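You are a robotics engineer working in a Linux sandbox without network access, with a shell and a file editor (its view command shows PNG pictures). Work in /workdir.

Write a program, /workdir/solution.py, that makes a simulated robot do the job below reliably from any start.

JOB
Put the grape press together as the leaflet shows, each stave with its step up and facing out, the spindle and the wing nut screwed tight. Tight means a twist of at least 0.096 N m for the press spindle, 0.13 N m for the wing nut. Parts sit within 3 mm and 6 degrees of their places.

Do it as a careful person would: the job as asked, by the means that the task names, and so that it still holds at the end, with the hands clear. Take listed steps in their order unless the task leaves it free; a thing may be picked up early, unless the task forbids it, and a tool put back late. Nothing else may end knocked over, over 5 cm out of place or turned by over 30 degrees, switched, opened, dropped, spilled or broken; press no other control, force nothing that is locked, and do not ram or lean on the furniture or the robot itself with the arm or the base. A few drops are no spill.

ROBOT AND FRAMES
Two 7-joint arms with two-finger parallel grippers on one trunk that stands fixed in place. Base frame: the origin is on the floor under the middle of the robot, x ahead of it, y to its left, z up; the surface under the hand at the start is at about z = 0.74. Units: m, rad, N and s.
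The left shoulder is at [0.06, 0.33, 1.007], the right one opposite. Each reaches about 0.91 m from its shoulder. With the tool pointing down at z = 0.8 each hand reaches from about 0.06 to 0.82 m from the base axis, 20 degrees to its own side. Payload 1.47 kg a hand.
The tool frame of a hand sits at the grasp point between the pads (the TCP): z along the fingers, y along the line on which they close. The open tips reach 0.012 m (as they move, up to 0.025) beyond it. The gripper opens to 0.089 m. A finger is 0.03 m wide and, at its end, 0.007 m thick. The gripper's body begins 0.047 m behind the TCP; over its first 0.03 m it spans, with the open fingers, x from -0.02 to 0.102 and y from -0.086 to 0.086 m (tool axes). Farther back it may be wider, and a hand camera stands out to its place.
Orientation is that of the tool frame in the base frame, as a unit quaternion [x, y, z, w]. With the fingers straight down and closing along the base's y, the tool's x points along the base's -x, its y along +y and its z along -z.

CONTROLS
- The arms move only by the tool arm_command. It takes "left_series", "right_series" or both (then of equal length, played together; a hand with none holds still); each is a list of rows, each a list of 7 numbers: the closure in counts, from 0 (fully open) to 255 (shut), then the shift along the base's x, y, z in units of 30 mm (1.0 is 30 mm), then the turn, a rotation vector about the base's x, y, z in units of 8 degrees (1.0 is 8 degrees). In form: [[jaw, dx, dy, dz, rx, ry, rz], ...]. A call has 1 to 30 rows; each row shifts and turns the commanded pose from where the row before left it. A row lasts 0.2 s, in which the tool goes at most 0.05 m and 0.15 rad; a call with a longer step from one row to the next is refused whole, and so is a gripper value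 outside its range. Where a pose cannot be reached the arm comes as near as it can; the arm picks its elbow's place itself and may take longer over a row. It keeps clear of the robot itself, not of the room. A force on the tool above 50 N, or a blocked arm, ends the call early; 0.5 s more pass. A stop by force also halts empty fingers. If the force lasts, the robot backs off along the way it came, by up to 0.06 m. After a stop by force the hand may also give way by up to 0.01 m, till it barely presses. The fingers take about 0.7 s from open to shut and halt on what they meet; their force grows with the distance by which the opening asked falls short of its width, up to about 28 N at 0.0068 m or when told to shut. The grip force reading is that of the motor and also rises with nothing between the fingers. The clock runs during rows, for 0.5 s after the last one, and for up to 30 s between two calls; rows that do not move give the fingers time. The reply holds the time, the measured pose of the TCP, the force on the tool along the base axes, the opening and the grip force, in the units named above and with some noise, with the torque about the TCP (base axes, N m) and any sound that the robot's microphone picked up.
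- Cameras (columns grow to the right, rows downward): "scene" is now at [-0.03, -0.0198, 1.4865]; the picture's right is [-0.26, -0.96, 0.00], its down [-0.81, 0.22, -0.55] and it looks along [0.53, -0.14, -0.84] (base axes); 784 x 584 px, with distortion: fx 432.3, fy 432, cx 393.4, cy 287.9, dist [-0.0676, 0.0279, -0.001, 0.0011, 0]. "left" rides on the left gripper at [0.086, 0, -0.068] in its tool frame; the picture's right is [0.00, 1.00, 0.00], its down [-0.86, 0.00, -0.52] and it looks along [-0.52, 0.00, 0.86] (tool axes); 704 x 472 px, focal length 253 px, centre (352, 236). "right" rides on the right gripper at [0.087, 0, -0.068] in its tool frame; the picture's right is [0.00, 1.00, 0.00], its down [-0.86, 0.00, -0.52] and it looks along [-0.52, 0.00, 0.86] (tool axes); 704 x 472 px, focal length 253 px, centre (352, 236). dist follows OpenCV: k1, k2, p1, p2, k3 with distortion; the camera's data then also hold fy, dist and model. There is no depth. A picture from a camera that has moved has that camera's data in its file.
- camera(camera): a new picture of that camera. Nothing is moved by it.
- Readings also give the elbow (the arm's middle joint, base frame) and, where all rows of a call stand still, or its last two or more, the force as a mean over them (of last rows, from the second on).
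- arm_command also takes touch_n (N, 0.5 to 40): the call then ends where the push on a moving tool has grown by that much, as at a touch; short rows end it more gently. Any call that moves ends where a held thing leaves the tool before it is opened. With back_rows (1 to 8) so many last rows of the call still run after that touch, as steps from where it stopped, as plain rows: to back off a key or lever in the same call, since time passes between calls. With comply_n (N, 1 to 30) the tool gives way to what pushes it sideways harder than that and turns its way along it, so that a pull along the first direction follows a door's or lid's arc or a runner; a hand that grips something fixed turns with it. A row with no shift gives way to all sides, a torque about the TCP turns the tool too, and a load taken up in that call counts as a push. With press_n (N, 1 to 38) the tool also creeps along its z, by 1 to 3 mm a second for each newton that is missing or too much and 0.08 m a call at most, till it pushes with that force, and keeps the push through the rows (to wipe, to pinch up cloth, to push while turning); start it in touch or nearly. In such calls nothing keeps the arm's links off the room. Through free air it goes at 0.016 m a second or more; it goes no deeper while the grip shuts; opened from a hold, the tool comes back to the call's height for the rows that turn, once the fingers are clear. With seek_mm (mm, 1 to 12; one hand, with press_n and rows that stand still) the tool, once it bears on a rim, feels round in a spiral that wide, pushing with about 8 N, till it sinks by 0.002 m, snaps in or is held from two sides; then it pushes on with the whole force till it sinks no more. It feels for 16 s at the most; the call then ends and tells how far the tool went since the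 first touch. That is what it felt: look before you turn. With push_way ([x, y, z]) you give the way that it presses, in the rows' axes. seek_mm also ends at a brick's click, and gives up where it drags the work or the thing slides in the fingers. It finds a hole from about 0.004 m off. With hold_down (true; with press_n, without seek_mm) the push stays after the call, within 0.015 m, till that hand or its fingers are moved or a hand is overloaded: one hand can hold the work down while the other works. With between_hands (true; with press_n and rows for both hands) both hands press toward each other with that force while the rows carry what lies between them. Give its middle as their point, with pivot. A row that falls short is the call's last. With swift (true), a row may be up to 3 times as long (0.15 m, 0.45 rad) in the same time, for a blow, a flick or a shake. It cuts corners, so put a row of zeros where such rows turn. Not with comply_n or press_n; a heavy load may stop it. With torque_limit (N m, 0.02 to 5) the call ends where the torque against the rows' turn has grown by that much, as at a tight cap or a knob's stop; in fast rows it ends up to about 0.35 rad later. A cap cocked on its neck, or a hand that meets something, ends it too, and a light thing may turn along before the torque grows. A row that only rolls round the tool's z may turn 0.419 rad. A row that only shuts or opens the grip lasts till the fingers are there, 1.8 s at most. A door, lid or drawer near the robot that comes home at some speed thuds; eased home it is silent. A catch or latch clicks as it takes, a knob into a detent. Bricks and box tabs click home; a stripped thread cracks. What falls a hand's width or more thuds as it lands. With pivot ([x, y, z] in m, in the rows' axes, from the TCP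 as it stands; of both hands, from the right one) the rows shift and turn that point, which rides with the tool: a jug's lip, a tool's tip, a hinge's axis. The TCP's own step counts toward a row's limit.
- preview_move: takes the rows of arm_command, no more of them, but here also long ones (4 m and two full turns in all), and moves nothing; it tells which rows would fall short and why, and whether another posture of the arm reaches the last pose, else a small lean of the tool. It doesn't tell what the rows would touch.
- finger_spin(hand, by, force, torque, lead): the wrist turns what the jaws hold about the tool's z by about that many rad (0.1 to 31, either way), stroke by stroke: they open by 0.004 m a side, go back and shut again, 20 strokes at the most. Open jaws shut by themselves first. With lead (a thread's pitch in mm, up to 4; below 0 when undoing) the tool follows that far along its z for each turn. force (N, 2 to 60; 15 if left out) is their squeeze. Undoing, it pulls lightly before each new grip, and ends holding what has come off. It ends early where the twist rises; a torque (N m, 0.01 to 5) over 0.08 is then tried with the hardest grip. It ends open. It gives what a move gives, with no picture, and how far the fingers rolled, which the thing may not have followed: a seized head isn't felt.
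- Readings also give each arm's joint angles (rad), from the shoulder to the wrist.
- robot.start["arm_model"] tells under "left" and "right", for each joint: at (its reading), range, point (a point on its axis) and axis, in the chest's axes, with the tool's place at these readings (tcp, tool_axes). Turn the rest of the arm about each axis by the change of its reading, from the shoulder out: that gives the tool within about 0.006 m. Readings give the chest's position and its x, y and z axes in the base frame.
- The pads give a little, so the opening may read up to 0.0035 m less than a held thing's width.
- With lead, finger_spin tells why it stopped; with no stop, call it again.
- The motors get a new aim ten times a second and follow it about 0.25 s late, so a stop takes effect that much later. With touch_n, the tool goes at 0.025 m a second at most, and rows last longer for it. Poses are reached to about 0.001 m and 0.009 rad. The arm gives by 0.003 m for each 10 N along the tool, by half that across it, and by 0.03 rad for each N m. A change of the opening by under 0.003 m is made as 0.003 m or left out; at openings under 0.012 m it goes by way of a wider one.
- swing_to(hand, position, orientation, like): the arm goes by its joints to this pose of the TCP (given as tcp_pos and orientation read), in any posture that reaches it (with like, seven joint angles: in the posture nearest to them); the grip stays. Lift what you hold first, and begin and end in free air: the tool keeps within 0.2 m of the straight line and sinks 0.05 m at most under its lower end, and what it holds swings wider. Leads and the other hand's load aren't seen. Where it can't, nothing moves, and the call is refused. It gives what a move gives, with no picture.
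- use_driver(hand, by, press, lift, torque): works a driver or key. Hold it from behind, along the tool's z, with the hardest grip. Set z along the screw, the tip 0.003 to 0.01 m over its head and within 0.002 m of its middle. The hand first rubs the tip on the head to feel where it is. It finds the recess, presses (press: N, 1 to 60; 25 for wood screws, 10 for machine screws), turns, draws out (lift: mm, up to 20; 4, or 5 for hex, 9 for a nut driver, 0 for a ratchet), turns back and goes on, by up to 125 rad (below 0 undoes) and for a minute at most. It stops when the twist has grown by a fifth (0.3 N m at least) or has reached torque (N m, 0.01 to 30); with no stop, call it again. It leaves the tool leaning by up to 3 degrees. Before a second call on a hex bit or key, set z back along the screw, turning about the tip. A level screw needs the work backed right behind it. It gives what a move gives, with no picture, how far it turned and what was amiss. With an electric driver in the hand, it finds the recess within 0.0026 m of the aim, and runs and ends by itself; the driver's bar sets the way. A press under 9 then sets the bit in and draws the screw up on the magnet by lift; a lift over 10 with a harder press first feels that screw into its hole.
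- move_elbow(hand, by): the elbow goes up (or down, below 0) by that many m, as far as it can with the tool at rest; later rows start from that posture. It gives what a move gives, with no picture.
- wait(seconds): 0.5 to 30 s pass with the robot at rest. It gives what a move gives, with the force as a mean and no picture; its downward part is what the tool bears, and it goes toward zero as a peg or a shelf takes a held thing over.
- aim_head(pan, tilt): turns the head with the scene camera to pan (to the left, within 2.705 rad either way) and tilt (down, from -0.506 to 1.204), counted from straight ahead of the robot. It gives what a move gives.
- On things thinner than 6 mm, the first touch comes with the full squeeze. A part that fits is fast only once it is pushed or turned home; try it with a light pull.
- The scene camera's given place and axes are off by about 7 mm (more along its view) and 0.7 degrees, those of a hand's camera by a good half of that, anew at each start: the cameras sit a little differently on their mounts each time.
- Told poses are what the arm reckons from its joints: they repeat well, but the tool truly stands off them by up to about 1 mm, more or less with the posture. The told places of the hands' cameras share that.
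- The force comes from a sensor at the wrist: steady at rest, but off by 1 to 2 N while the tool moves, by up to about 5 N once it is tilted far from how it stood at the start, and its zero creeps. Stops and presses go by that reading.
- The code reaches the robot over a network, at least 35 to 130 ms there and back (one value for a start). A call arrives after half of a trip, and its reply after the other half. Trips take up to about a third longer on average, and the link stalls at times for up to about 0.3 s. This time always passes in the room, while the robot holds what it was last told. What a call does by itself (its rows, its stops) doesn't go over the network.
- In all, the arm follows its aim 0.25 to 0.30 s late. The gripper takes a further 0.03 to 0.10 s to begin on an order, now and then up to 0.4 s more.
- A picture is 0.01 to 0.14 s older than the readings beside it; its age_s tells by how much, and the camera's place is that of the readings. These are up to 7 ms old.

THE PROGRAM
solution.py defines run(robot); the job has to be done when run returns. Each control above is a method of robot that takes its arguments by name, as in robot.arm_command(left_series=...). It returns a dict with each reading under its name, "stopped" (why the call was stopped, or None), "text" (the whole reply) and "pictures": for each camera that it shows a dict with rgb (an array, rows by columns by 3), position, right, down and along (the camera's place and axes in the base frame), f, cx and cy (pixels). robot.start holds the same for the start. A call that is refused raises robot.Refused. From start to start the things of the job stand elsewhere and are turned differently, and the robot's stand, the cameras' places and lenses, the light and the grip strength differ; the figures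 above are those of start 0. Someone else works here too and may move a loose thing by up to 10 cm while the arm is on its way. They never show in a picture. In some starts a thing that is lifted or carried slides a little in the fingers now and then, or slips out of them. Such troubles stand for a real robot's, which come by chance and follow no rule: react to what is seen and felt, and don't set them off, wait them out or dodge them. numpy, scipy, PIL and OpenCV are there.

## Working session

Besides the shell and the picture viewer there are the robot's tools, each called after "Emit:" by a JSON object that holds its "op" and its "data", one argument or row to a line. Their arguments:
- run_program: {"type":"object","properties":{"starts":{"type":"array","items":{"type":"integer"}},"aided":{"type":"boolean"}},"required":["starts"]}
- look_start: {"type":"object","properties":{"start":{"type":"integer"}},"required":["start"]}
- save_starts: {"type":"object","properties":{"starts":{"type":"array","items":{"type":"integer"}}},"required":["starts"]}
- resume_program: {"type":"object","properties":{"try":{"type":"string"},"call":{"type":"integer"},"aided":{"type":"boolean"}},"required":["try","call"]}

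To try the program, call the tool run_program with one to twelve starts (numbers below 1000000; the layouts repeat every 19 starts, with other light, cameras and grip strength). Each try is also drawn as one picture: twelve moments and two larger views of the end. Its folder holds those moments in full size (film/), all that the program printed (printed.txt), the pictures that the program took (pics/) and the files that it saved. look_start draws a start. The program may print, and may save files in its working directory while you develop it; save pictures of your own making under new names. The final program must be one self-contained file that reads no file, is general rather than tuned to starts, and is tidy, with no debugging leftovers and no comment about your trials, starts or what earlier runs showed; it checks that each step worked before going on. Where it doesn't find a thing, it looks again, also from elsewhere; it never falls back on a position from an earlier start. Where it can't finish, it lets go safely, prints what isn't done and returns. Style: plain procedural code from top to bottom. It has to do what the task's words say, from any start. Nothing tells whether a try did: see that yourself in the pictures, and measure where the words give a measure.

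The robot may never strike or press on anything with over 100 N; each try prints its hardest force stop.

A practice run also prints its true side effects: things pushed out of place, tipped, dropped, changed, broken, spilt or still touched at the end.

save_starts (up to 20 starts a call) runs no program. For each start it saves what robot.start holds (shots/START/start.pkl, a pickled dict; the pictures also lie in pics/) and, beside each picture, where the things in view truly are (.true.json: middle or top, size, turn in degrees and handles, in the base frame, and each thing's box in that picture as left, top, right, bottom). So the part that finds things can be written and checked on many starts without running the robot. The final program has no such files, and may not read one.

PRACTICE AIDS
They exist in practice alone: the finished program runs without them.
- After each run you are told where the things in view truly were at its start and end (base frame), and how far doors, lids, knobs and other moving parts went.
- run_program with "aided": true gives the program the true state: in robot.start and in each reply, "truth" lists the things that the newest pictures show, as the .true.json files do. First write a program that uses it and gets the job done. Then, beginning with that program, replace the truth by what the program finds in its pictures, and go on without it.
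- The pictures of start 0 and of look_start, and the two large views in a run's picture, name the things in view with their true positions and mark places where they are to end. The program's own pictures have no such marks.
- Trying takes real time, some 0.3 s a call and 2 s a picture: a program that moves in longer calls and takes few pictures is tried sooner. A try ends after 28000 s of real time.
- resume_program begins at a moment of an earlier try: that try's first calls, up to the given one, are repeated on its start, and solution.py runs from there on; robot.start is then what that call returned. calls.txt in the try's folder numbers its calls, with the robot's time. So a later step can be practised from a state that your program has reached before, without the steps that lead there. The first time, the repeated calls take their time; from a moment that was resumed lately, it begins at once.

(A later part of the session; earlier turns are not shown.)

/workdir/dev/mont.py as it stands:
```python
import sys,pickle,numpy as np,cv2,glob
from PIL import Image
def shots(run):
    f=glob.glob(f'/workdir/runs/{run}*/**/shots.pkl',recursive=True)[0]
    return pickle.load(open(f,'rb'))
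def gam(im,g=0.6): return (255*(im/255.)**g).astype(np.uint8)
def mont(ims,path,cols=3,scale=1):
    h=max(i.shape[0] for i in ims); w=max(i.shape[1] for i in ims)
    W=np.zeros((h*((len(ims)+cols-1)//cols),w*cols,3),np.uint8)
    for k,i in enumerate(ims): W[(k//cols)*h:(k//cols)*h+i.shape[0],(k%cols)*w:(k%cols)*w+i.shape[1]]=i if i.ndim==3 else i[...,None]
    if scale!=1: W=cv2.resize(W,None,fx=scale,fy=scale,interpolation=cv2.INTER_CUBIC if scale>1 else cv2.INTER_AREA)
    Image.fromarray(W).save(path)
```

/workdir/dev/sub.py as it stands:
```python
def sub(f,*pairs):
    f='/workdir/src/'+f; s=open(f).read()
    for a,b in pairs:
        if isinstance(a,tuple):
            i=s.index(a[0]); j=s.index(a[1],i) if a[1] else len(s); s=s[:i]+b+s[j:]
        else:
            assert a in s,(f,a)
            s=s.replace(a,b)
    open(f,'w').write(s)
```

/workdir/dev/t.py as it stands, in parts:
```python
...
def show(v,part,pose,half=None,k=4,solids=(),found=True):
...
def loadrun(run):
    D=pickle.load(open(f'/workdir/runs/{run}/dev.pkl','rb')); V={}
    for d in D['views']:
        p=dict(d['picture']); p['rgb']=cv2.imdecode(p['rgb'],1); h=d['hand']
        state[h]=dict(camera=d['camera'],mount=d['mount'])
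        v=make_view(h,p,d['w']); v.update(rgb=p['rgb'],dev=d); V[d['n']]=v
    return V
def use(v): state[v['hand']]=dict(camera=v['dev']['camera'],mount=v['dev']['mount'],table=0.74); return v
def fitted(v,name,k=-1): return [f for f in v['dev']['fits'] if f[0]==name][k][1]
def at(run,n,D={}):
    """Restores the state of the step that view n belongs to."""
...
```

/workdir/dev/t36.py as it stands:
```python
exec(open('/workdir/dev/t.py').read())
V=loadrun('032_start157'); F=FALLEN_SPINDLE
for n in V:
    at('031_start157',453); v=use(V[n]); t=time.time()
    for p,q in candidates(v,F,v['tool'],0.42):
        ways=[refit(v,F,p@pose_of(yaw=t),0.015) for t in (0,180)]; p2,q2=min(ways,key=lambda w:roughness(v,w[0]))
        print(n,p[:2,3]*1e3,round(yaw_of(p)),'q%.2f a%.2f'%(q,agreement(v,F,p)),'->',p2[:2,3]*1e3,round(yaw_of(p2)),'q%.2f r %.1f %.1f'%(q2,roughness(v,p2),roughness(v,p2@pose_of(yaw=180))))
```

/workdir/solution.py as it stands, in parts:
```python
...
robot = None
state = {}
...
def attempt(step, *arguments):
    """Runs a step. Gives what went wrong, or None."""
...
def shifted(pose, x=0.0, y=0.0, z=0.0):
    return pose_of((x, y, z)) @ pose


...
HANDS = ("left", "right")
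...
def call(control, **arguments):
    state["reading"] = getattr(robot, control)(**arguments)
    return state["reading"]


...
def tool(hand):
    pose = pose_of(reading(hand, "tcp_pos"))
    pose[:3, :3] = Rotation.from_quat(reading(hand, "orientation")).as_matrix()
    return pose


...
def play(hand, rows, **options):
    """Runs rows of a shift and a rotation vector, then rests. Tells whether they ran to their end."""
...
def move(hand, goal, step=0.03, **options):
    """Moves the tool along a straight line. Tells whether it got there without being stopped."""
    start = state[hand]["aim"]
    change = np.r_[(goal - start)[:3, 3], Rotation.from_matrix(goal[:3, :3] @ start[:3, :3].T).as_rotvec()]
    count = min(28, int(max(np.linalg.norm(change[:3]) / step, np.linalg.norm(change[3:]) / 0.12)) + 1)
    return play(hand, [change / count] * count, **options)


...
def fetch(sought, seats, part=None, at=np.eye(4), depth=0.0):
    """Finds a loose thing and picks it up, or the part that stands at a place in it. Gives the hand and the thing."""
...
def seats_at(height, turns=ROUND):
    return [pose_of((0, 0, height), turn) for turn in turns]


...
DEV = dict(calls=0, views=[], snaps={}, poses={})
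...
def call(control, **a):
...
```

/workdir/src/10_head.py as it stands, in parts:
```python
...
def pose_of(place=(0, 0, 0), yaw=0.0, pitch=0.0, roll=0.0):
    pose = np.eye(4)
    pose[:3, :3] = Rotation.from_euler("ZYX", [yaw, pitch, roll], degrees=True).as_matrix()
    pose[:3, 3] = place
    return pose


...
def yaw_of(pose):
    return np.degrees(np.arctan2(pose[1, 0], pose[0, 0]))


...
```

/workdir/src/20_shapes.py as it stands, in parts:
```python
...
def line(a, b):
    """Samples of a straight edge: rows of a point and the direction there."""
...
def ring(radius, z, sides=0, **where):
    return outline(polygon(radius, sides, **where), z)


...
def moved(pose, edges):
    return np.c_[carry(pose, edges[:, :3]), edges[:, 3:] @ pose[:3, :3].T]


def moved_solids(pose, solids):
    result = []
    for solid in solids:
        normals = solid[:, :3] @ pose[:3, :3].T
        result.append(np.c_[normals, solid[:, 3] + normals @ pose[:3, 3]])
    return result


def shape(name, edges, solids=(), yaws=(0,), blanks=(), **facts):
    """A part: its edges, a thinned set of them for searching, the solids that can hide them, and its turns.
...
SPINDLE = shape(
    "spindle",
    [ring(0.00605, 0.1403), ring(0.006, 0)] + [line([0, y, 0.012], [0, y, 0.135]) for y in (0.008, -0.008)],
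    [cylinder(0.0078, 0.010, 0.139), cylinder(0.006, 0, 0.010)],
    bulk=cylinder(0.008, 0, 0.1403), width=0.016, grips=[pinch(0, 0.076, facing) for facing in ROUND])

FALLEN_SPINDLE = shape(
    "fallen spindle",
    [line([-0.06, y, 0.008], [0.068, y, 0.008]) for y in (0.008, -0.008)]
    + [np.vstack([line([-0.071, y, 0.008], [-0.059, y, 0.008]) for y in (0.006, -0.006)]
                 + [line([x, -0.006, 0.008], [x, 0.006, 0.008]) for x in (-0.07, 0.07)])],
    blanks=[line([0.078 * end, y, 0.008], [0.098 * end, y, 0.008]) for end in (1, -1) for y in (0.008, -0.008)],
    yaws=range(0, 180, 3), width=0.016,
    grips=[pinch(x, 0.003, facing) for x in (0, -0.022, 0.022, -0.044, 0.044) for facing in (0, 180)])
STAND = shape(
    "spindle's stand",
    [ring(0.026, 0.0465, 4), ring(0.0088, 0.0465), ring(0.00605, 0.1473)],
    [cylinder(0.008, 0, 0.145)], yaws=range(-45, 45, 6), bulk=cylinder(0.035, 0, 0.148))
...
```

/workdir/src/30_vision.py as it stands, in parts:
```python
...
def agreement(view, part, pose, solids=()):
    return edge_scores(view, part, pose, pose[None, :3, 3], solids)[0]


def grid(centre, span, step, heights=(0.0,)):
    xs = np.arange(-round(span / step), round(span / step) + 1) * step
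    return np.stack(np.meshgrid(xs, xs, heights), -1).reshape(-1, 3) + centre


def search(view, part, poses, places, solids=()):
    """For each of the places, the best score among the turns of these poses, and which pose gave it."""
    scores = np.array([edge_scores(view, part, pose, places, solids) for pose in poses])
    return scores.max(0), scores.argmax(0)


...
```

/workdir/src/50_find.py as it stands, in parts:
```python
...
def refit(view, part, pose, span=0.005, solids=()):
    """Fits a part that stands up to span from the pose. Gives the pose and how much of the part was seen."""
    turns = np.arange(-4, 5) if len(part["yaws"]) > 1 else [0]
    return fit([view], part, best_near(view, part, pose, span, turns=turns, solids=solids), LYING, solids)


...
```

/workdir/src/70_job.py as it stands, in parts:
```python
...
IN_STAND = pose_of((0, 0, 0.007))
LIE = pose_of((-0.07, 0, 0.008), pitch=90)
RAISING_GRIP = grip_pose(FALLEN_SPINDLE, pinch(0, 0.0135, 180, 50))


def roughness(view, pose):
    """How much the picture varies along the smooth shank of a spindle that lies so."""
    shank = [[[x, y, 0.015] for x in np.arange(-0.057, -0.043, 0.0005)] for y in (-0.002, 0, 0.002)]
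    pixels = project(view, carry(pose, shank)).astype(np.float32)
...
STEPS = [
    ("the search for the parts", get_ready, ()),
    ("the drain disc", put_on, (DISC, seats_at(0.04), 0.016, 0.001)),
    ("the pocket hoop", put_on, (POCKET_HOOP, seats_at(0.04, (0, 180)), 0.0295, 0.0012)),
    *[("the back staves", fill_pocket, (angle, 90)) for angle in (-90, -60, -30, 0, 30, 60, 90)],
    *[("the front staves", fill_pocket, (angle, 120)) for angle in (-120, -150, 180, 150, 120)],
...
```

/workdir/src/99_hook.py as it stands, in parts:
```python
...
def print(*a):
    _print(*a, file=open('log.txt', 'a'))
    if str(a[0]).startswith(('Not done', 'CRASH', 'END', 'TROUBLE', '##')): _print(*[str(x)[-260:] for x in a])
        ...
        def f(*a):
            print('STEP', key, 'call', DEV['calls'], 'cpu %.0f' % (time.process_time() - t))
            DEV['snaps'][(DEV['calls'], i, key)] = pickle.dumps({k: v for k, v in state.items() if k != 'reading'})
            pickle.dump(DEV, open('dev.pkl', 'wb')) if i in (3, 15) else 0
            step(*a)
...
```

```bash
cd /workdir; sed -n 12,110p runs/033_start157/log.txt | cut -c1-190
```

```text
 c462 864 r let_go/rise [516.6 -541.7 873.2|89.6 t0.1] F[0.3, 0.0, 0.7] T[0.02, 0.05, -0.01] w10.0 
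STEP 16 the spindle  call 462 cpu 0
 c463 865 r overviews/travel [516.5 -542.2 939.4|89.6 t0.1] F[0.5, 0.3, 0.9] T[-0.03, 0.06, -0.01] w10.0 
 c464 868 r travel/swing [370.1 -497.6 1051.4|-0.0 t18.4] F[0.4, -0.6, 1.2] T[0.11, 0.11, 0.02] w10.0 
   FIT v466 candidates/refit fallen spindle [550.8 -283.1 740.4|95.1 t0.0] q0.60 moved [1.3 -0.3 0.0|0.1 t0.0]
   FIT v466 candidates/refit fallen spindle [583.1 -288.6 740.3|116.2 t0.0] q0.59 moved [1.9 -0.3 -0.0|0.2 t0.0]
   FIT v466 candidates/refit fallen spindle [605.0 -519.1 740.4|89.3 t0.0] q0.55 moved [-1.7 -0.4 -0.0|-0.7 t0.0]
 c467 873 r travel/swing [369.8 -117.2 1051.0|0.3 t10.1] F[0.1, -0.3, 1.0] T[0.07, 0.04, 0.0] w10.0 
   FIT v469 candidates/refit fallen spindle [553.8 -279.3 740.4|81.5 t0.0] q0.61 moved [-0.7 -0.3 0.0|0.5 t0.0]
 c470 877 r travel/swing [524.6 -282.9 940.2|5.8 t9.6] F[0.4, -0.1, 1.1] T[0.03, 0.07, 0.0] w10.0 
   FIT v472 find_fallen_spindle/refit fallen spindle [561.8 -286.6 740.2|83.1 t0.0] q0.91 moved [-0.3 -0.1 -0.2|-0.4 t0.0]
   FIT v472 find_fallen_spindle/refit fallen spindle [561.7 -287.9 740.2|-96.9 t0.0] q0.89 moved [0.5 -0.0 -0.2|-0.4 t0.0]
 c473 881 r travel/swing [556.6 -330.6 939.9|-96.9 t0.2] F[0.4, 0.3, 1.2] T[-0.02, 0.06, -0.01] w10.0 
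 c474 883 r sight/travel [556.5 -330.1 843.3|-96.8 t0.2] F[0.5, 0.0, 1.2] T[0.02, 0.08, -0.01] w10.0 
 c475 884 r sight/set_jaws [556.4 -330.1 843.2|-96.8 t0.2] F[0.6, -0.1, 1.1] T[0.04, 0.08, 0.0] w28.0 
   FIT v476 sight/refit fallen spindle [562.8 -283.7 740.2|83.0 t0.0] q0.97 moved [-0.0 0.0 -0.2|-0.1 t0.0]
 c477 886 r take_fallen_spindle/grasp [557.4 -326.8 808.1|-96.8 t0.2] F[0.5, 0.3, 0.8] T[-0.02, 0.07, 0.0] w28.0 
 c478 889 r take_fallen_spindle/grasp [557.6 -327.6 778.2|-96.8 t0.2] F[0.4, 0.1, 1.2] T[-0.01, 0.05, 0.0] w28.0 
 c479 890 r take_fallen_spindle/grasp [557.2 -327.4 768.0|-96.8 t0.2] F[0.4, -0.1, 1.0] T[0.03, 0.07, 0.0] w28.0 
 c480 892 r grasp/set_jaws [557.1 -327.3 768.0|-96.8 t0.3] F[0.4, -0.2, 1.2] T[0.03, 0.06, 0.0] w16.0 
 c481 894 r grasp/rise [557.3 -327.1 788.3|-96.8 t0.2] F[0.1, 0.3, -1.2] T[-0.11, 0.03, 0.0] w16.0 
 c482 897 r put_down/travel [557.5 -327.5 947.9|-96.8 t0.1] F[0.5, 0.2, -0.8] T[-0.11, 0.1, -0.01] w16.0 
 c483 902 r travel/swing [391.6 -276.4 947.7|135.0 t0.2] F[0.5, 0.2, -0.7] T[0.04, 0.13, -0.01] w16.0 
 c484 905 r put_down/travel [391.1 -276.7 797.7|134.9 t0.3] F[0.6, 0.1, -0.9] T[0.07, 0.15, -0.01] w16.0 
 c485 907 r put_down/set_in [391.4 -276.2 775.6|135.0 t0.2] F[0.3, 0.3, -0.9] T[0.03, 0.11, 0.0] w16.0 
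 c486 908 r put_down/set_in [391.5 -276.2 775.7|134.9 t0.2] F[0.4, 0.3, -0.9] T[0.04, 0.13, 0.01] w16.0 
 c487 911 r sink/rise [391.2 -276.7 768.7|135.0 t0.3] F[0.3, 0.1, -0.8] T[0.06, 0.13, -0.01] w16.0 ['stopped in row 11 (right hand): TOUCH']
 c488 913 r sink/rise [391.3 -276.7 768.6|135.0 t0.3] F[0.5, 0.1, -0.7] T[0.08, 0.14, 0.0] w16.0 ['stopped in row 4 (right hand): TOUCH']
  SET fallen spindle right calls 4 off [-0.1 -0.4  0.4]
 c489 914 r let_go/set_jaws [391.3 -276.7 768.7|135.0 t0.2] F[0.5, 0.0, 1.1] T[0.02, 0.07, 0.0] w26.0 
 c490 916 r let_go/rise [391.6 -277.0 792.9|134.9 t0.2] F[0.4, 0.0, 1.0] T[0.02, 0.06, 0.01] w26.0 
 c491 918 r sight/travel [391.1 -277.3 940.0|134.9 t0.2] F[0.4, 0.4, 0.9] T[-0.05, 0.05, -0.01] w26.0 
 c492 919 r travel/swing [436.2 -321.2 940.1|134.7 t49.7] F[0.4, 0.1, 1.5] T[-0.11, -0.08, 0.04] w26.0 
 c493 922 r sight/travel [436.7 -321.6 844.4|135.3 t50.0] F[0.4, -0.3, 1.6] T[-0.09, -0.1, 0.02] w26.0 
 c494 923 r sight/set_jaws [436.6 -321.6 844.5|135.3 t50.0] F[0.4, -0.2, 1.6] T[-0.11, -0.11, 0.02] w26.0 
   FIT v495 sight/refit fallen spindle [422.9 -304.1 740.2|-45.2 t0.0] q0.89 moved [-2.3 -0.2 -0.2|-0.2 t0.0]
 c496 925 r take_fallen_spindle/grasp [435.9 -317.8 809.8|135.3 t50.1] F[0.4, -0.2, 1.7] T[-0.09, -0.09, 0.02] w29.3 
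 c497 927 r take_fallen_spindle/grasp [435.9 -318.2 779.3|135.3 t50.1] F[0.6, 0.0, 1.6] T[-0.12, -0.08, 0.05] w29.3 
 c498 929 r take_fallen_spindle/grasp [436.8 -317.4 769.3|135.3 t50.1] F[0.3, -0.1, 1.8] T[-0.12, -0.13, 0.02] w29.3 
 c499 931 r grasp/set_jaws [436.5 -318.3 769.5|135.2 t50.1] F[0.6, 0.3, 2.5] T[-0.1, -0.15, 0.0] w16.0 
 c500 932 r grasp/rise [436.2 -317.6 789.9|135.3 t50.1] F[0.6, 0.1, -0.6] T[-0.13, -0.08, 0.05] w16.0 
 c501 935 r put_down/travel [436.1 -318.5 1045.0|135.3 t50.0] F[0.4, 0.0, -0.5] T[-0.13, -0.12, 0.04] w16.0 
REFUSED swing_to it found no way there; nothing moved
 c502 937 r travel/swing [473.5 -420.1 1044.1|108.6 t0.3] F[0.4, 0.4, -1.0] T[-0.07, 0.07, -0.02] w16.0 
 c503 938 r travel/swing [511.1 -521.9 1044.0|104.8 t39.8] F[1.6, -0.3, -0.2] T[0.26, 0.25, -0.15] w16.0 
 c504 941 r put_down/travel [511.7 -521.6 896.3|104.8 t39.8] F[1.6, -0.6, -0.3] T[0.28, 0.23, -0.14] w16.0 
 c505 944 r put_down/set_in [511.4 -522.0 874.2|104.8 t39.8] F[1.3, -0.4, 0.1] T[0.29, 0.2, -0.11] w16.0 
 c506 945 r put_down/set_in [511.4 -522.0 874.4|104.8 t39.8] F[1.4, -0.2, 0.2] T[0.27, 0.22, -0.13] w16.0 
 c507 949 r sink/rise [511.0 -522.1 864.2|104.8 t40.0] F[1.9, -0.3, 2.0] T[0.21, 0.28, -0.17] w15.5 ['stopped in row 16 (right hand): TOUCH']
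 c508 950 r set_in/rise [510.6 -522.2 869.9|104.8 t39.8] F[1.8, -0.3, -0.4] T[0.24, 0.25, -0.16] w15.5 
 c509 952 r put_down/set_in [512.1 -520.9 869.9|104.8 t39.8] F[1.8, -0.2, 0.1] T[0.28, 0.27, -0.17] w15.5 
 c510 954 r sink/rise [512.5 -520.6 864.2|104.9 t40.0] F[1.6, -0.4, 1.8] T[0.22, 0.22, -0.15] w15.5 ['stopped in row 10 (right hand): TOUCH']
 c511 955 r set_in/rise [511.9 -520.7 870.0|104.8 t39.8] F[1.7, -0.7, 0.0] T[0.33, 0.25, -0.15] w15.5 
 c512 957 r put_down/set_in [511.1 -520.7 869.9|104.8 t39.8] F[1.6, -0.6, -0.3] T[0.29, 0.23, -0.14] w15.5 
 c513 960 r sink/rise [511.6 -521.0 857.8|104.8 t39.8] F[2.0, -0.4, 0.0] T[0.29, 0.29, -0.17] w15.5 
 c514 964 r sink/rise [511.0 -521.2 835.0|104.8 t40.0] F[1.9, -0.6, 1.0] T[0.26, 0.22, -0.13] w15.5 
  SET spindle right calls 10 off [ 1.3 -0.1 -0.6]
 c515 966 r let_go/set_jaws [511.1 -521.3 834.0|104.8 t40.0] F[1.5, -0.8, 2.0] T[0.29, 0.22, -0.12] w25.3 
 c516 967 r let_go/rise [510.9 -521.0 859.2|104.7 t40.0] F[1.6, -0.3, 1.7] T[0.22, 0.23, -0.15] w25.3 
 c517 969 r sight/travel [511.0 -520.2 939.7|104.7 t40.0] F[1.4, -0.6, 1.8] T[0.25, 0.2, -0.12] w25.3 
 c518 971 r travel/swing [517.1 -542.5 939.8|89.8 t0.2] F[0.6, 0.1, 1.1] T[0.0, 0.09, 0.0] w25.3 
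 c519 972 r sight/travel [516.7 -542.1 922.7|89.8 t0.2] F[0.6, 0.2, 1.1] T[-0.02, 0.09, 0.0] w25.3 
 c520 974 r sight/set_jaws [516.7 -542.1 922.7|89.8 t0.2] F[0.5, 0.1, 1.1] T[0.0, 0.09, 0.0] w36.0 
   FIT v521 sight/refit spindle's stand [516.4 -542.6 740.1|-0.1 t0.0] q0.90 moved [0.7 0.6 -0.2|0.2 t0.0]
 c522 976 r fetch/grasp [516.6 -542.7 888.3|89.8 t0.2] F[0.4, 0.2, 1.1] T[-0.01, 0.06, 0.0] w36.0 
 c523 978 r fetch/grasp [516.1 -542.6 857.7|89.8 t0.1] F[0.4, 0.3, 1.3] T[-0.03, 0.06, 0.0] w36.0 
 c524 980 r fetch/grasp [516.9 -542.8 848.4|89.8 t0.2] F[0.4, 0.4, 1.5] T[-0.05, 0.06, 0.0] w36.0 
 c525 981 r grasp/set_jaws [516.9 -542.8 848.5|89.8 t0.2] F[0.3, 0.5, 1.6] T[-0.07, 0.06, 0.0] w16.0 
 c526 984 r grasp/rise [516.5 -542.5 908.0|89.8 t0.2] F[0.5, 0.2, -0.8] T[-0.02, 0.08, -0.01] w16.0 
 c527 986 r bring/travel [516.7 -542.3 1056.0|89.8 t0.2] F[0.5, 0.6, -0.9] T[-0.08, 0.08, 0.01] w16.0 
 c528 988 r travel/swing [463.0 -137.9 1056.4|164.3 t0.2] F[0.5, 0.2, -0.7] T[-0.02, 0.06, -0.01] w16.0 
 c529 992 r bring/travel [462.6 -137.2 956.7|164.3 t0.2] F[0.6, 0.4, -0.6] T[-0.05, 0.08, 0.0] w16.0 
   FIT v530 bring/see_press press [462.1 -140.7 740.4|-0.7 t0.0] q0.80 moved [0.1 0.1 0.1|-0.2 t0.0]
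 c531 997 r screw_in_spindle/set_in [462.9 -140.7 905.8|164.3 t0.2] F[0.6, 0.0, -0.7] T[0.01, 0.1, 0.0] w16.0 
 c532 998 r screw_in_spindle/set_in [462.9 -140.7 905.9|164.3 t0.2] F[0.5, -0.1, -0.7] T[0.03, 0.08, 0.01] w16.0 
 c533 1000 r sink/rise [462.6 -140.7 898.9|164.3 t0.2] F[1.0, 2.2, -0.2] T[0.05, 0.0, 0.01] w16.0 ['stopped in row 9 (right hand): TOUCH']
 c534 1002 r sink/rise [462.6 -140.7 898.9|164.3 t0.3] F[-0.5, 2.3, 4.5] T[0.03, 0.09, 0.01] w16.0 
  SET spindle right calls 4 off [-0.3  0.1  1.2]
 c535 1003 r screw_down/set_jaws [462.6 -140.7 898.9|164.3 t0.3] F[-0.6, 2.3, 4.5] T[0.04, 0.07, 0.01] w16.0 
 c536 1006 r stroke/turn [462.1 -140.3 897.9|-15.5 t0.3] F[-3.5, 1.8, 6.8] T[-0.04, 0.1, 0.01] w16.0 
 c537 1008 r sink/rise [462.1 -140.3 897.9|-15.5 t0.2] F[-0.9, 3.1, 1.3] T[0.02, 0.02, 0.02] w16.0 
 c538 1009 r screw_down/rise [462.0 -140.3 897.9|-15.6 t0.2] F[1.1, 1.6, -1.0] T[0.03, 0.0, 0.0] w16.0 ['stopped in row 5 (right hand): TOUCH']
 c539 1010 r sink/rise [462.1 -140.4 897.9|-15.5 t0.1] F[-0.3, 3.1, -1.4] T[0.04, 0.01, 0.0] w16.0 
 c540 1012 r screw_down/set_jaws [462.5 -141.6 897.8|-16.0 t0.1] F[0.4, 0.3, 1.3] T[-0.02, 0.06, 0.0] w30.0 
 c541 1014 r screw_in_spindle/screw_down [462.1 -141.1 897.7|164.4 t0.2] F[0.2, 0.0, 1.3] T[0.02, 0.03, 0.0] w30.0 
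 c542 1016 r screw_down/set_jaws [462.2 -140.6 897.9|164.4 t0.3] F[1.0, 2.3, 1.4] T[0.04, 0.02, 0.02] w16.0 
 c543 1020 r stroke/turn [462.1 -140.5 896.9|-15.6 t0.4] F[1.6, 3.4, 1.2] T[-0.02, 0.08, 0.03] w16.0 
 c544 1021 r screw_down/set_jaws [462.0 -141.3 896.6|-15.6 t0.4] F[0.4, 0.0, 1.2] T[0.01, 0.07, 0.0] w30.0 
 c545 1024 r screw_in_spindle/screw_down [461.9 -141.7 896.6|164.4 t0.4] F[0.5, 0.3, 1.3] T[-0.02, 0.08, 0.0] w30.0 
 c546 1025 r screw_down/set_jaws [462.4 -140.8 896.7|164.4 t0.4] F[1.8, 2.4, 1.3] T[0.02, 0.08, 0.0] w16.0 
 c547 1029 r stroke/turn [462.0 -140.6 895.7|-16.2 t0.1] F[-0.6, 2.7, 1.3] T[0.01, 0.08, 0.02] w16.0 
 c548 1030 r screw_down/set_jaws [462.3 -141.2 895.4|-15.7 t0.1] F[0.4, 0.1, 1.4] T[0.02, 0.07, 0.01] w30.0 
 c549 1033 r screw_in_spindle/screw_down [462.4 -141.5 895.4|164.5 t0.2] F[0.4, -0.2, 1.2] T[0.04, 0.08, 0.0] w30.0 
 c550 1034 r screw_down/set_jaws [462.6 -140.7 895.4|164.5 t0.3] F[1.3, 2.4, 1.2] T[0.06, 0.06, 0.0] w15.5 
 c551 1038 r stroke/turn [462.0 -140.4 894.4|-15.9 t0.2] F[-1.1, 2.2, 1.2] T[0.05, 0.12, 0.0] w15.5 
 c552 1039 r screw_down/set_jaws [462.4 -141.1 894.9|-15.9 t0.2] F[0.6, 0.1, 1.2] T[0.01, 0.11, 0.01] w30.0 
 c553 1042 r screw_in_spindle/screw_down [462.2 -141.3 894.9|164.5 t0.2] F[0.4, 0.0, 1.2] T[0.01, 0.07, -0.01] w30.0 
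 c554 1043 r screw_down/set_jaws [462.4 -140.8 894.9|164.5 t0.3] F[1.3, 2.3, 1.1] T[0.04, 0.06, 0.02] w15.5 
 c555 1047 r stroke/turn [462.1 -140.6 893.7|-15.9 t0.3] F[0.8, 2.6, 3.8] T[0.02, 0.09, -0.01] w15.5 
```

```bash
cd /workdir; cat > dev/t38.py <<'E'
exec(open('/workdir/dev/t.py').read())
V=loadrun('033_start157'); F=FALLEN_SPINDLE; ims=[]
for n in (466,469,472,476,495):
    at('033_start157',463); v=use(V[n]); true=pose_of((0.562,-0.285,0.74),83) if n<490 else fitted(v,'fallen spindle')
    p,q=refit(v,F,true,0.005); print(n,p[:3,3]*1e3,yaw_of(p),q,agreement(v,F,p),[(round(agreement(v,F,f[1]),2),round(f[2],2)) for f in v['dev']['fits']])
    pl=grid(true[:3,3],0.02,0.003); s,w=search(v,F,[pose_of(true[:3,3],y) for y in F['yaws']],pl); print('  ',s.max(),pl[s.argmax()]*1e3,F['yaws'][w[s.argmax()]])
    ims.append(show(v,F,p,k=380))
cv2.imwrite('/workdir/pics/m.png',np.hstack([cv2.resize(i,(380,380)) for i in ims])[...,::-1])
E
python3 dev/t38.py
```

```text
466 [ 562.5  -283.27  740.02] 82.83664561437622 0.86 0.51047486 [(np.float32(0.42), 0.6), (np.float32(0.27), 0.59), (np.float32(0.25), 0.55)]
   0.44061878 [ 562. -282.  740.] 81
469 [ 564.03 -280.89  740.05] 82.71590074741361 0.8533333333333334 0.42912498 [(np.float32(0.4), 0.61)]
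   0.40956852 [ 565. -276.  740.] 84
472 [ 561.81 -286.54  739.86] 83.05416791514672 0.9266666666666666 0.5629661 [(np.float32(0.56), 0.91), (np.float32(0.52), 0.89)]
   0.48118746 [ 562. -285.  740.] 84
476 [ 562.86 -283.55  739.83] 82.97617149826598 0.9733333333333334 0.54826516 [(np.float32(0.54), 0.97)]
   0.4424053 [ 562. -285.  740.] 84
495 [ 422.76 -304.01  739.97] -45.22157016020387 0.8661971830985915 0.48704448 [(np.float32(0.48), 0.89)]
   0.43229392 [ 428.85 -310.1   740.17] 135
```

View /workdir/pics/m.png

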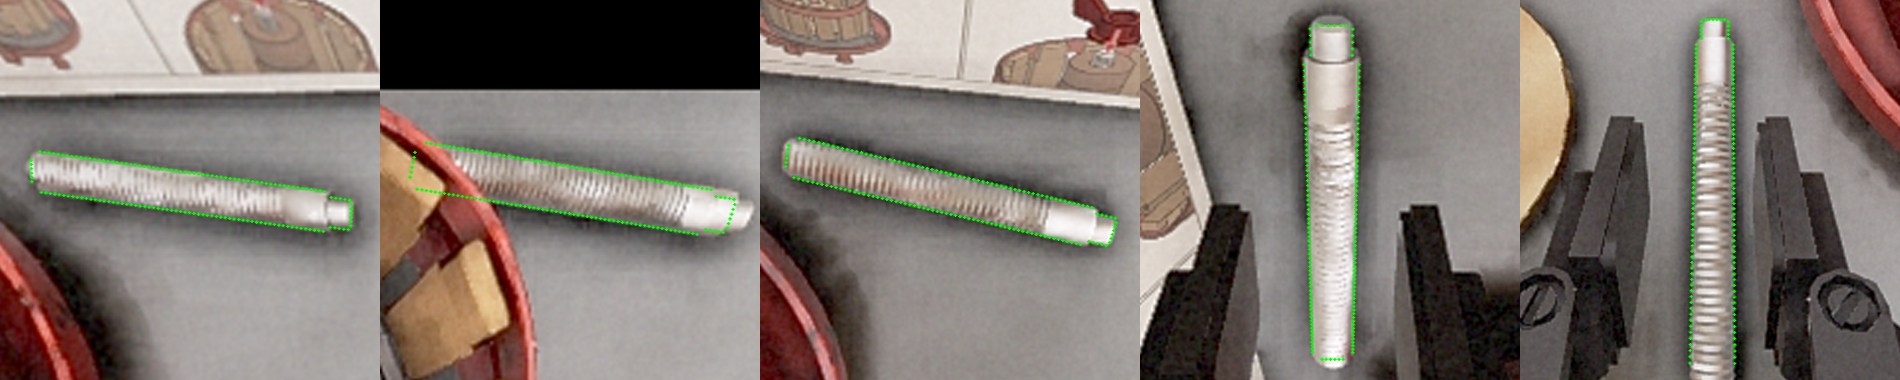

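```bash
cd /workdir; cat > /tmp/e.py <<'E'
exec(open('/workdir/dev/sub.py').read())
sub('20_shapes.py',
(('FALLEN_SPINDLE = shape(','    blanks='),'''LIE = pose_of((-0.07, 0, 0.008), pitch=90)
FALLEN_SPINDLE = shape(
    "fallen spindle",
    [line([-0.06, y, 0.008], [0.068, y, 0.008]) for y in (0.008, -0.008)]
    + [moved(LIE, np.vstack([ring(0.006, 0), ring(0.008, 0.010), ring(0.00605, 0.1403)]))],
    moved_solids(LIE, SPINDLE["solids"]),
'''),('yaws=range(0, 180, 3), width=0.016','yaws=range(0, 180, 2), width=0.016'))
sub('70_job.py',('LIE = pose_of((-0.07, 0, 0.008), pitch=90)\n',''))
E
python3 /tmp/e.py; python3 dev/t38.py; python3 dev/t36.py
cat > dev/x_fall2.py <<'E'

def experiment():
    rng = np.random.default_rng(int(abs(state['press'][0, 3] * 1e7)))
    for k in range(3):
        hand, stand = fetch(STAND, seats_at(0.056), SPINDLE, IN_STAND, 0.04)
        start = shifted(state[hand]['aim'], z=1.05 - state[hand]['aim'][2, 3]); move(hand, start)
        way = (state['press'] - start)[:3, 3] * [1, 1, 0] + [rng.uniform(-0.03, 0.08), 0, 0]
        n = int(rng.integers(2, 6)); row = list(way / np.linalg.norm(way) * 0.025 / 0.03) + [0, 0, 0]
        state[hand]['load'] = None
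        call('arm_command', **{hand + '_series': [[255] + row] * n + [[190] + row] * 3 + [[190] + [0] * 6] * 8})
        state[hand].update(aim=tool(hand), jaw=0); play(hand, [np.zeros(6)] * 3)
        c = DEV['calls']; robot.camera(camera='scene'); DEV['calls'] += 1
        for t in range(2):
            fault = attempt(raise_spindle, hand)
            print('## RAISE', k, t, fault, 'calls', c, DEV['calls'])
            if not fault: break
            for h in HANDS: attempt(free_hand, h)
            if 'found' in fault: return
        else: return
STEPS[:] = STEPS[:3] + [('experiment', experiment, ())]
_put = put_on
E
cat src/*.py dev/x_fall2.py > solution.py
```

```text
466 [ 562.2  -285.73  739.93] 82.80660341258623 0.8520710059171598 0.46023214 [(np.float32(0.37), 0.6), (np.float32(0.28), 0.59), (np.float32(0.13), 0.55)]
   0.4330306 [ 562. -288.  740.] 82
469 [ 563.23 -287.21  740.04] 82.80492659031728 0.8430232558139535 0.37740272 [(np.float32(0.35), 0.61)]
   0.35399732 [ 565. -276.  740.] 82
472 [ 561.87 -286.23  739.82] 83.06412392071863 0.9090909090909091 0.5271512 [(np.float32(0.51), 0.91), (np.float32(0.44), 0.89)]
   0.46163616 [ 562. -285.  740.] 84
476 [ 562.68 -285.    739.85] 82.97493783934252 0.9079754601226994 0.5373345 [(np.float32(0.52), 0.97)]
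   0.44476038 [ 562. -291.  740.] 82
495 [ 423.7  -305.    739.98] -45.22104962850615 0.8355263157894737 0.4812809 [(np.float32(0.44), 0.89)]
   0.44309285 [ 431.85 -313.1   740.17] 134
455 [  -5.79 -548.24] 5 q0.00 a0.46 -> [  -4.79 -548.24] -175 q0.00 r 0.3 0.8
455 [ -29.79 -550.24] 8 q0.00 a0.46 -> [ -29.79 -550.24] -172 q0.00 r 2.3 5.9
455 [ -39.79 -134.24] 110 q0.00 a0.41 -> [ -39.79 -134.24] 110 q0.00 r 0.4 0.6
458 [ 196.68 -225.21] 90 q0.77 a0.32 -> [ 196.75 -227.12] 90 q0.77 r 0.5 1.0
458 [485.95  51.64] 87 q0.50 a0.31 -> [501.31  50.13] 87 q0.76 r 1.1 0.9
458 [ 479.95 -266.25] 176 q0.55 a0.34 -> [ 470.25 -265.88] 1 q0.50 r 0.9 2.5
461 [ 158.98 -653.23] 41 q0.00 a0.42 -> [ 159.98 -652.23] -139 q0.00 r 0.7 1.0
461 [ 477.09 -267.4 ] 174 q0.33 a0.34 -> [ 462.29 -252.21] -7 q0.48 r 1.0 1.3
461 [ 561.91 -285.51] 82 q0.66 a0.37 -> [ 561.94 -285.52] 82 q0.68 r 1.0 1.9
464 [316.69  12.63] 132 q0.47 a0.50 -> [314.12  15.16] -47 q0.23 r 0.3 7.0
464 [235.08  -7.55] 143 q0.00 a0.37 -> [235.08  -7.55] 143 q0.00 r 0.7 4.7
464 [268.08  70.45] 129 q0.00 a0.45 -> [268.08  70.45] 129 q0.00 r 0.4 0.7
467 [ 500.58 -663.83] 81 q0.00 a0.48 -> [ 500.58 -662.83] -99 q0.00 r 0.4 0.7
467 [ 495.58 -695.83] 80 q0.00 a0.47 -> [ 495.58 -695.83] 80 q0.00 r 0.4 0.7
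467 [ 561.08 -294.12] 83 q0.90 a0.47 -> [ 562.   -286.34] 83 q0.89 r 0.8 5.2
470 [375.3   65.28] 116 q0.00 a0.50 -> [375.3   66.28] -64 q0.00 r 0.4 4.2
470 [ 562.14 -285.74] 83 q0.94 a0.53 -> [ 562.13 -285.73] 83 q0.93 r 1.3 4.1
470 [475.3   99.28] 103 q0.00 a0.41 -> [474.3  104.28] -77 q0.00 r 0.2 1.4
```

Emit:
{"op": "run_program", "data": {
  "starts": [0,2,3,7,9,12]
}}

```text
start 0: the program ran to its end; ended at 600 s after 349 calls; force stops 0; side effects: none; picture: runs/034_start0/film.png
truly, at the start (base frame, m): press base middle [0.499, -0.19, 0.774], turned -90.0 degrees; drain disc middle [0.357, -0.57, 0.748], turned 14.0 degrees; pocket hoop middle [0.545, -0.44, 0.751], turned -90.0 degrees; oak stave middle [0.539, 0.227, 0.798], turned -92.0 degrees; oak stave middle [0.538, 0.177, 0.798], turned -92.0 degrees; oak stave middle [0.536, 0.127, 0.798], turned -92.0 degrees; oak stave middle [0.534, 0.077, 0.798], turned -92.0 degrees; oak stave middle [0.532, 0.027, 0.798], turned -92.0 degrees; oak stave middle [0.53, -0.023, 0.798], turned -92.0 degrees; oak stave middle [0.599, 0.225, 0.798], turned -92.0 degrees; oak stave middle [0.598, 0.175, 0.798], turned -92.0 degrees; oak stave middle [0.596, 0.125, 0.798], turned -92.0 degrees; oak stave middle [0.594, 0.075, 0.798], turned -92.0 degrees; oak stave middle [0.592, 0.025, 0.798], turned -92.0 degrees; oak stave middle [0.59, -0.025, 0.798], turned -92.0 degrees; top hoop middle [0.373, 0.066, 0.75], turned -82.0 degrees
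truly, at the end (base frame, m): press base middle [0.499, -0.19, 0.774], turned -90.0 degrees; drain disc middle [0.512, -0.19, 0.788], turned 134.0 degrees; pocket hoop middle [0.512, -0.19, 0.791], turned -90.0 degrees; oak stave middle [0.539, 0.227, 0.798], turned -92.0 degrees; oak stave middle [0.538, 0.177, 0.798], turned -92.0 degrees; oak stave middle [0.536, 0.127, 0.798], turned -92.0 degrees; oak stave middle [0.534, 0.077, 0.798], turned -92.0 degrees; oak stave middle [0.532, 0.027, 0.798], turned -92.0 degrees; oak stave middle [0.53, -0.023, 0.798], turned -92.0 degrees; oak stave middle [0.599, 0.225, 0.798], turned -92.0 degrees; oak stave middle [0.598, 0.175, 0.798], turned -92.0 degrees; oak stave middle [0.596, 0.125, 0.798], turned -92.0 degrees; oak stave middle [0.594, 0.075, 0.798], turned -92.0 degrees; oak stave middle [0.592, 0.025, 0.798], turned -92.0 degrees; oak stave middle [0.59, -0.025, 0.798], turned -92.0 degrees; top hoop middle [0.373, 0.066, 0.75], turned -82.0 degrees
## RAISE 0 0 None calls 120 212
## RAISE 1 0 None calls 225 305
TROUBLE c347 the spindle wasn't found
## RAISE 2 0 the spindle wasn't found calls 318 347
END calls 349 cpu 65

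start 2: the program ran to its end; ended at 512 s after 280 calls; force stops 0; side effects: none; picture: runs/034_start2/film.png
truly, at the start (base frame, m): press base middle [0.599, -0.14, 0.774], turned -90.0 degrees; drain disc middle [0.44, -0.535, 0.748], turned 143.0 degrees; pocket hoop middle [0.635, -0.397, 0.751], turned -88.0 degrees; oak stave middle [0.654, 0.297, 0.798], turned -91.0 degrees; oak stave middle [0.653, 0.247, 0.798], turned -91.0 degrees; oak stave middle [0.652, 0.197, 0.798], turned -91.0 degrees; oak stave middle [0.651, 0.147, 0.798], turned -91.0 degrees; oak stave middle [0.649, 0.097, 0.798], turned -91.0 degrees; oak stave middle [0.648, 0.047, 0.798], turned -91.0 degrees; oak stave middle [0.714, 0.296, 0.798], turned -91.0 degrees; oak stave middle [0.713, 0.246, 0.798], turned -91.0 degrees; oak stave middle [0.712, 0.196, 0.798], turned -91.0 degrees; oak stave middle [0.71, 0.146, 0.798], turned -91.0 degrees; oak stave middle [0.709, 0.096, 0.798], turned -91.0 degrees; oak stave middle [0.708, 0.046, 0.798], turned -91.0 degrees; top hoop middle [0.5, 0.098, 0.75], turned -99.0 degrees
truly, at the end (base frame, m): press base middle [0.599, -0.14, 0.774], turned -90.0 degrees; drain disc middle [0.612, -0.139, 0.788], turned -157.0 degrees; pocket hoop middle [0.611, -0.14, 0.791], turned -90.0 degrees; oak stave middle [0.654, 0.297, 0.798], turned -91.0 degrees; oak stave middle [0.653, 0.247, 0.798], turned -91.0 degrees; oak stave middle [0.652, 0.197, 0.798], turned -91.0 degrees; oak stave middle [0.651, 0.147, 0.798], turned -91.0 degrees; oak stave middle [0.649, 0.097, 0.798], turned -91.0 degrees; oak stave middle [0.648, 0.047, 0.798], turned -91.0 degrees; oak stave middle [0.714, 0.296, 0.798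], turned -91.0 degrees; oak stave middle [0.713, 0.246, 0.798], turned -91.0 degrees; oak stave middle [0.712, 0.196, 0.798], turned -91.0 degrees; oak stave middle [0.71, 0.146, 0.798], turned -91.0 degrees; oak stave middle [0.709, 0.096, 0.798], turned -91.0 degrees; oak stave middle [0.708, 0.046, 0.798], turned -91.0 degrees; top hoop middle [0.5, 0.098, 0.75], turned -99.0 degrees
## RAISE 0 0 None calls 126 170
## RAISE 1 0 None calls 183 233
TROUBLE c278 the spindle wasn't found
## RAISE 2 0 the spindle wasn't found calls 246 278
END calls 280 cpu 56

start 3: the program ran to its end; ended at 614 s after 311 calls; force stops 0; side effects: none; picture: runs/034_start3/film.png
truly, at the start (base frame, m): press base middle [0.48, -0.041, 0.774], turned -87.0 degrees; drain disc middle [0.382, -0.509, 0.748], turned 96.0 degrees; pocket hoop middle [0.536, -0.288, 0.751], turned -91.0 degrees; oak stave middle [0.535, 0.355, 0.798], turned -67.0 degrees; oak stave middle [0.555, 0.309, 0.798], turned -67.0 degrees; oak stave middle [0.574, 0.263, 0.798], turned -67.0 degrees; oak stave middle [0.594, 0.217, 0.798], turned -67.0 degrees; oak stave middle [0.614, 0.171, 0.798], turned -67.0 degrees; oak stave middle [0.634, 0.125, 0.798], turned -67.0 degrees; oak stave middle [0.59, 0.378, 0.798], turned -67.0 degrees; oak stave middle [0.61, 0.333, 0.798], turned -67.0 degrees; oak stave middle [0.629, 0.287, 0.798], turned -67.0 degrees; oak stave middle [0.649, 0.241, 0.798], turned -67.0 degrees; oak stave middle [0.669, 0.195, 0.798], turned -67.0 degrees; oak stave middle [0.689, 0.149, 0.798], turned -67.0 degrees; top hoop middle [0.393, 0.192, 0.75], turned -89.0 degrees
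truly, at the end (base frame, m): press base middle [0.48, -0.041, 0.774], turned -87.0 degrees; drain disc middle [0.493, -0.04, 0.788], turned 80.0 degrees; pocket hoop middle [0.493, -0.04, 0.791], turned -88.0 degrees; oak stave middle [0.535, 0.355, 0.798], turned -67.0 degrees; oak stave middle [0.555, 0.309, 0.798], turned -67.0 degrees; oak stave middle [0.574, 0.263, 0.798], turned -67.0 degrees; oak stave middle [0.594, 0.217, 0.798], turned -67.0 degrees; oak stave middle [0.614, 0.171, 0.798], turned -67.0 degrees; oak stave middle [0.634, 0.125, 0.798], turned -67.0 degrees; oak stave middle [0.59, 0.378, 0.798], turned -67.0 degrees; oak stave middle [0.61, 0.333, 0.798], turned -67.0 degrees; oak stave middle [0.629, 0.287, 0.798], turned -67.0 degrees; oak stave middle [0.649, 0.241, 0.798], turned -67.0 degrees; oak stave middle [0.669, 0.195, 0.798], turned -67.0 degrees; oak stave middle [0.689, 0.149, 0.798], turned -67.0 degrees; top hoop middle [0.393, 0.192, 0.75], turned -89.0 degrees
## RAISE 0 0 None calls 123 191
## RAISE 1 0 None calls 204 251
## RAISE 2 0 None calls 264 308
END calls 311 cpu 58

start 7: the program ran to its end; ended at 437 s after 236 calls; force stops 0; side effects: none; picture: runs/034_start7/film.png
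truly, at the start (base frame, m): press base middle [0.549, -0.09, 0.774], turned -90.0 degrees; drain disc middle [0.41, -0.57, 0.748], turned 0.0 degrees; pocket hoop middle [0.595, -0.324, 0.751], turned -90.0 degrees; oak stave middle [0.685, 0.35, 0.798], turned -100.0 degrees; oak stave middle [0.676, 0.3, 0.798], turned -100.0 degrees; oak stave middle [0.667, 0.251, 0.798], turned -100.0 degrees; oak stave middle [0.658, 0.202, 0.798], turned -100.0 degrees; oak stave middle [0.649, 0.153, 0.798], turned -100.0 degrees; oak stave middle [0.64, 0.104, 0.798], turned -100.0 degrees; oak stave middle [0.744, 0.339, 0.798], turned -100.0 degrees; oak stave middle [0.735, 0.29, 0.798], turned -100.0 degrees; oak stave middle [0.726, 0.24, 0.798], turned -100.0 degrees; oak stave middle [0.717, 0.191, 0.798], turned -100.0 degrees; oak stave middle [0.708, 0.142, 0.798], turned -100.0 degrees; oak stave middle [0.699, 0.093, 0.798], turned -100.0 degrees; top hoop middle [0.509, 0.133, 0.75], turned 174.0 degrees
truly, at the end (base frame, m): press base middle [0.549, -0.09, 0.774], turned -90.0 degrees; drain disc middle [0.562, -0.089, 0.788], turned 83.0 degrees; pocket hoop middle [0.561, -0.089, 0.791], turned -90.0 degrees; oak stave middle [0.685, 0.35, 0.798], turned -100.0 degrees; oak stave middle [0.676, 0.3, 0.798], turned -100.0 degrees; oak stave middle [0.667, 0.251, 0.798], turned -100.0 degrees; oak stave middle [0.658, 0.202, 0.798], turned -100.0 degrees; oak stave middle [0.649, 0.153, 0.798], turned -100.0 degrees; oak stave middle [0.64, 0.104, 0.798], turned -100.0 degrees; oak stave middle [0.744, 0.339, 0.798], turned -100.0 degrees; oak stave middle [0.735, 0.29, 0.798], turned -100.0 degrees; oak stave middle [0.726, 0.24, 0.798], turned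 -100.0 degrees; oak stave middle [0.717, 0.191, 0.798], turned -100.0 degrees; oak stave middle [0.708, 0.142, 0.798], turned -100.0 degrees; oak stave middle [0.699, 0.093, 0.798], turned -100.0 degrees; top hoop middle [0.509, 0.133, 0.75], turned 174.0 degrees
TROUBLE c75 the drain disc isn't between the fingers
## RAISE 0 0 None calls 145 189
TROUBLE c234 the spindle wasn't found
## RAISE 1 0 the spindle wasn't found calls 202 234
END calls 236 cpu 68

start 9: the program ran to its end; ended at 464 s after 266 calls; force stops 0; side effects: none; picture: runs/034_start9/film.png
truly, at the start (base frame, m): press base middle [0.45, -0.04, 0.774], turned -90.0 degrees; drain disc middle [0.303, -0.402, 0.748], turned -97.0 degrees; pocket hoop middle [0.486, -0.3, 0.751], turned -89.0 degrees; oak stave middle [0.617, 0.386, 0.798], turned -100.0 degrees; oak stave middle [0.608, 0.337, 0.798], turned -100.0 degrees; oak stave middle [0.599, 0.287, 0.798], turned -100.0 degrees; oak stave middle [0.59, 0.238, 0.798], turned -100.0 degrees; oak stave middle [0.581, 0.189, 0.798], turned -100.0 degrees; oak stave middle [0.572, 0.14, 0.798], turned -100.0 degrees; oak stave middle [0.676, 0.375, 0.798], turned -100.0 degrees; oak stave middle [0.667, 0.326, 0.798], turned -100.0 degrees; oak stave middle [0.658, 0.277, 0.798], turned -100.0 degrees; oak stave middle [0.649, 0.227, 0.798], turned -100.0 degrees; oak stave middle [0.64, 0.178, 0.798], turned -100.0 degrees; oak stave middle [0.631, 0.129, 0.798], turned -100.0 degrees; top hoop middle [0.437, 0.186, 0.75], turned -85.0 degrees
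truly, at the end (base frame, m): press base middle [0.45, -0.04, 0.774], turned -90.0 degrees; drain disc middle [0.462, -0.04, 0.788], turned 8.0 degrees; pocket hoop middle [0.46, -0.041, 0.791], turned -120.0 degrees; oak stave middle [0.617, 0.386, 0.798], turned -100.0 degrees; oak stave middle [0.608, 0.337, 0.798], turned -100.0 degrees; oak stave middle [0.599, 0.287, 0.798], turned -100.0 degrees; oak stave middle [0.59, 0.238, 0.798], turned -100.0 degrees; oak stave middle [0.581, 0.189, 0.798], turned -100.0 degrees; oak stave middle [0.572, 0.14, 0.798], turned -100.0 degrees; oak stave middle [0.676, 0.375, 0.798], turned -100.0 degrees; oak stave middle [0.667, 0.326, 0.798], turned -100.0 degrees; oak stave middle [0.658, 0.277, 0.798], turned -100.0 degrees; oak stave middle [0.649, 0.227, 0.798], turned -100.0 degrees; oak stave middle [0.64, 0.178, 0.798], turned -100.0 degrees; oak stave middle [0.631, 0.129, 0.798], turned -100.0 degrees; top hoop middle [0.437, 0.186, 0.75], turned -85.0 degrees
TROUBLE c102 the pocket hoop slipped out of the fingers [422.8 -338.8 901.8|121.4 t0.1]
TROUBLE c111 the fingers struck something at the pocket hoop
## RAISE 0 0 None calls 151 213
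TROUBLE c264 the spindle wasn't found
## RAISE 1 0 the spindle wasn't found calls 226 264
END calls 266 cpu 69

start 12: the program ran to its end; ended at 658 s after 354 calls; force stops 0; side effects: none; picture: runs/034_start12/film.png
truly, at the start (base frame, m): press base middle [0.545, -0.036, 0.774], turned -92.0 degrees; drain disc middle [0.447, -0.519, 0.748], turned 6.0 degrees; pocket hoop middle [0.583, -0.295, 0.751], turned -88.0 degrees; oak stave middle [0.626, 0.389, 0.798], turned -96.0 degrees; oak stave middle [0.621, 0.339, 0.798], turned -96.0 degrees; oak stave middle [0.615, 0.289, 0.798], turned -96.0 degrees; oak stave middle [0.61, 0.24, 0.798], turned -96.0 degrees; oak stave middle [0.605, 0.19, 0.798], turned -96.0 degrees; oak stave middle [0.599, 0.14, 0.798], turned -96.0 degrees; oak stave middle [0.686, 0.382, 0.798], turned -96.0 degrees; oak stave middle [0.68, 0.332, 0.798], turned -96.0 degrees; oak stave middle [0.675, 0.283, 0.798], turned -96.0 degrees; oak stave middle [0.67, 0.233, 0.798], turned -96.0 degrees; oak stave middle [0.664, 0.183, 0.798], turned -96.0 degrees; oak stave middle [0.659, 0.134, 0.798], turned -96.0 degrees; top hoop middle [0.46, 0.21, 0.75], turned 173.0 degrees
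truly, at the end (base frame, m): press base middle [0.545, -0.036, 0.774], turned -92.0 degrees; drain disc middle [0.557, -0.036, 0.788], turned 96.0 degrees; pocket hoop middle [0.557, -0.035, 0.791], turned -92.0 degrees; oak stave middle [0.626, 0.389, 0.798], turned -96.0 degrees; oak stave middle [0.621, 0.339, 0.798], turned -96.0 degrees; oak stave middle [0.615, 0.289, 0.798], turned -96.0 degrees; oak stave middle [0.61, 0.24, 0.798], turned -96.0 degrees; oak stave middle [0.605, 0.19, 0.798], turned -96.0 degrees; oak stave middle [0.599, 0.14, 0.798], turned -96.0 degrees; oak stave middle [0.686, 0.382, 0.798], turned -96.0 degrees; oak stave middle [0.68, 0.332, 0.798], turned -96.0 degrees; oak stave middle [0.675, 0.283, 0.798], turned -96.0 degrees; oak stave middle [0.67, 0.233, 0.798], turned -96.0 degrees; oak stave middle [0.664, 0.183, 0.798], turned -96.0 degrees; oak stave middle [0.659, 0.134, 0.798], turned -96.0 degrees; top hoop middle [0.46, 0.21, 0.75], turned 173.0 degrees
TROUBLE c137 the fallen spindle slipped out of the fingers [575.1 -301.9 889.3|127.0 t0.3]
## RAISE 0 0 the fallen spindle slipped out of the fingers calls 120 137
## RAISE 0 1 None calls 120 198
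## RAISE 1 0 None calls 211 270
## RAISE 2 0 None calls 283 351
END calls 354 cpu 47
```

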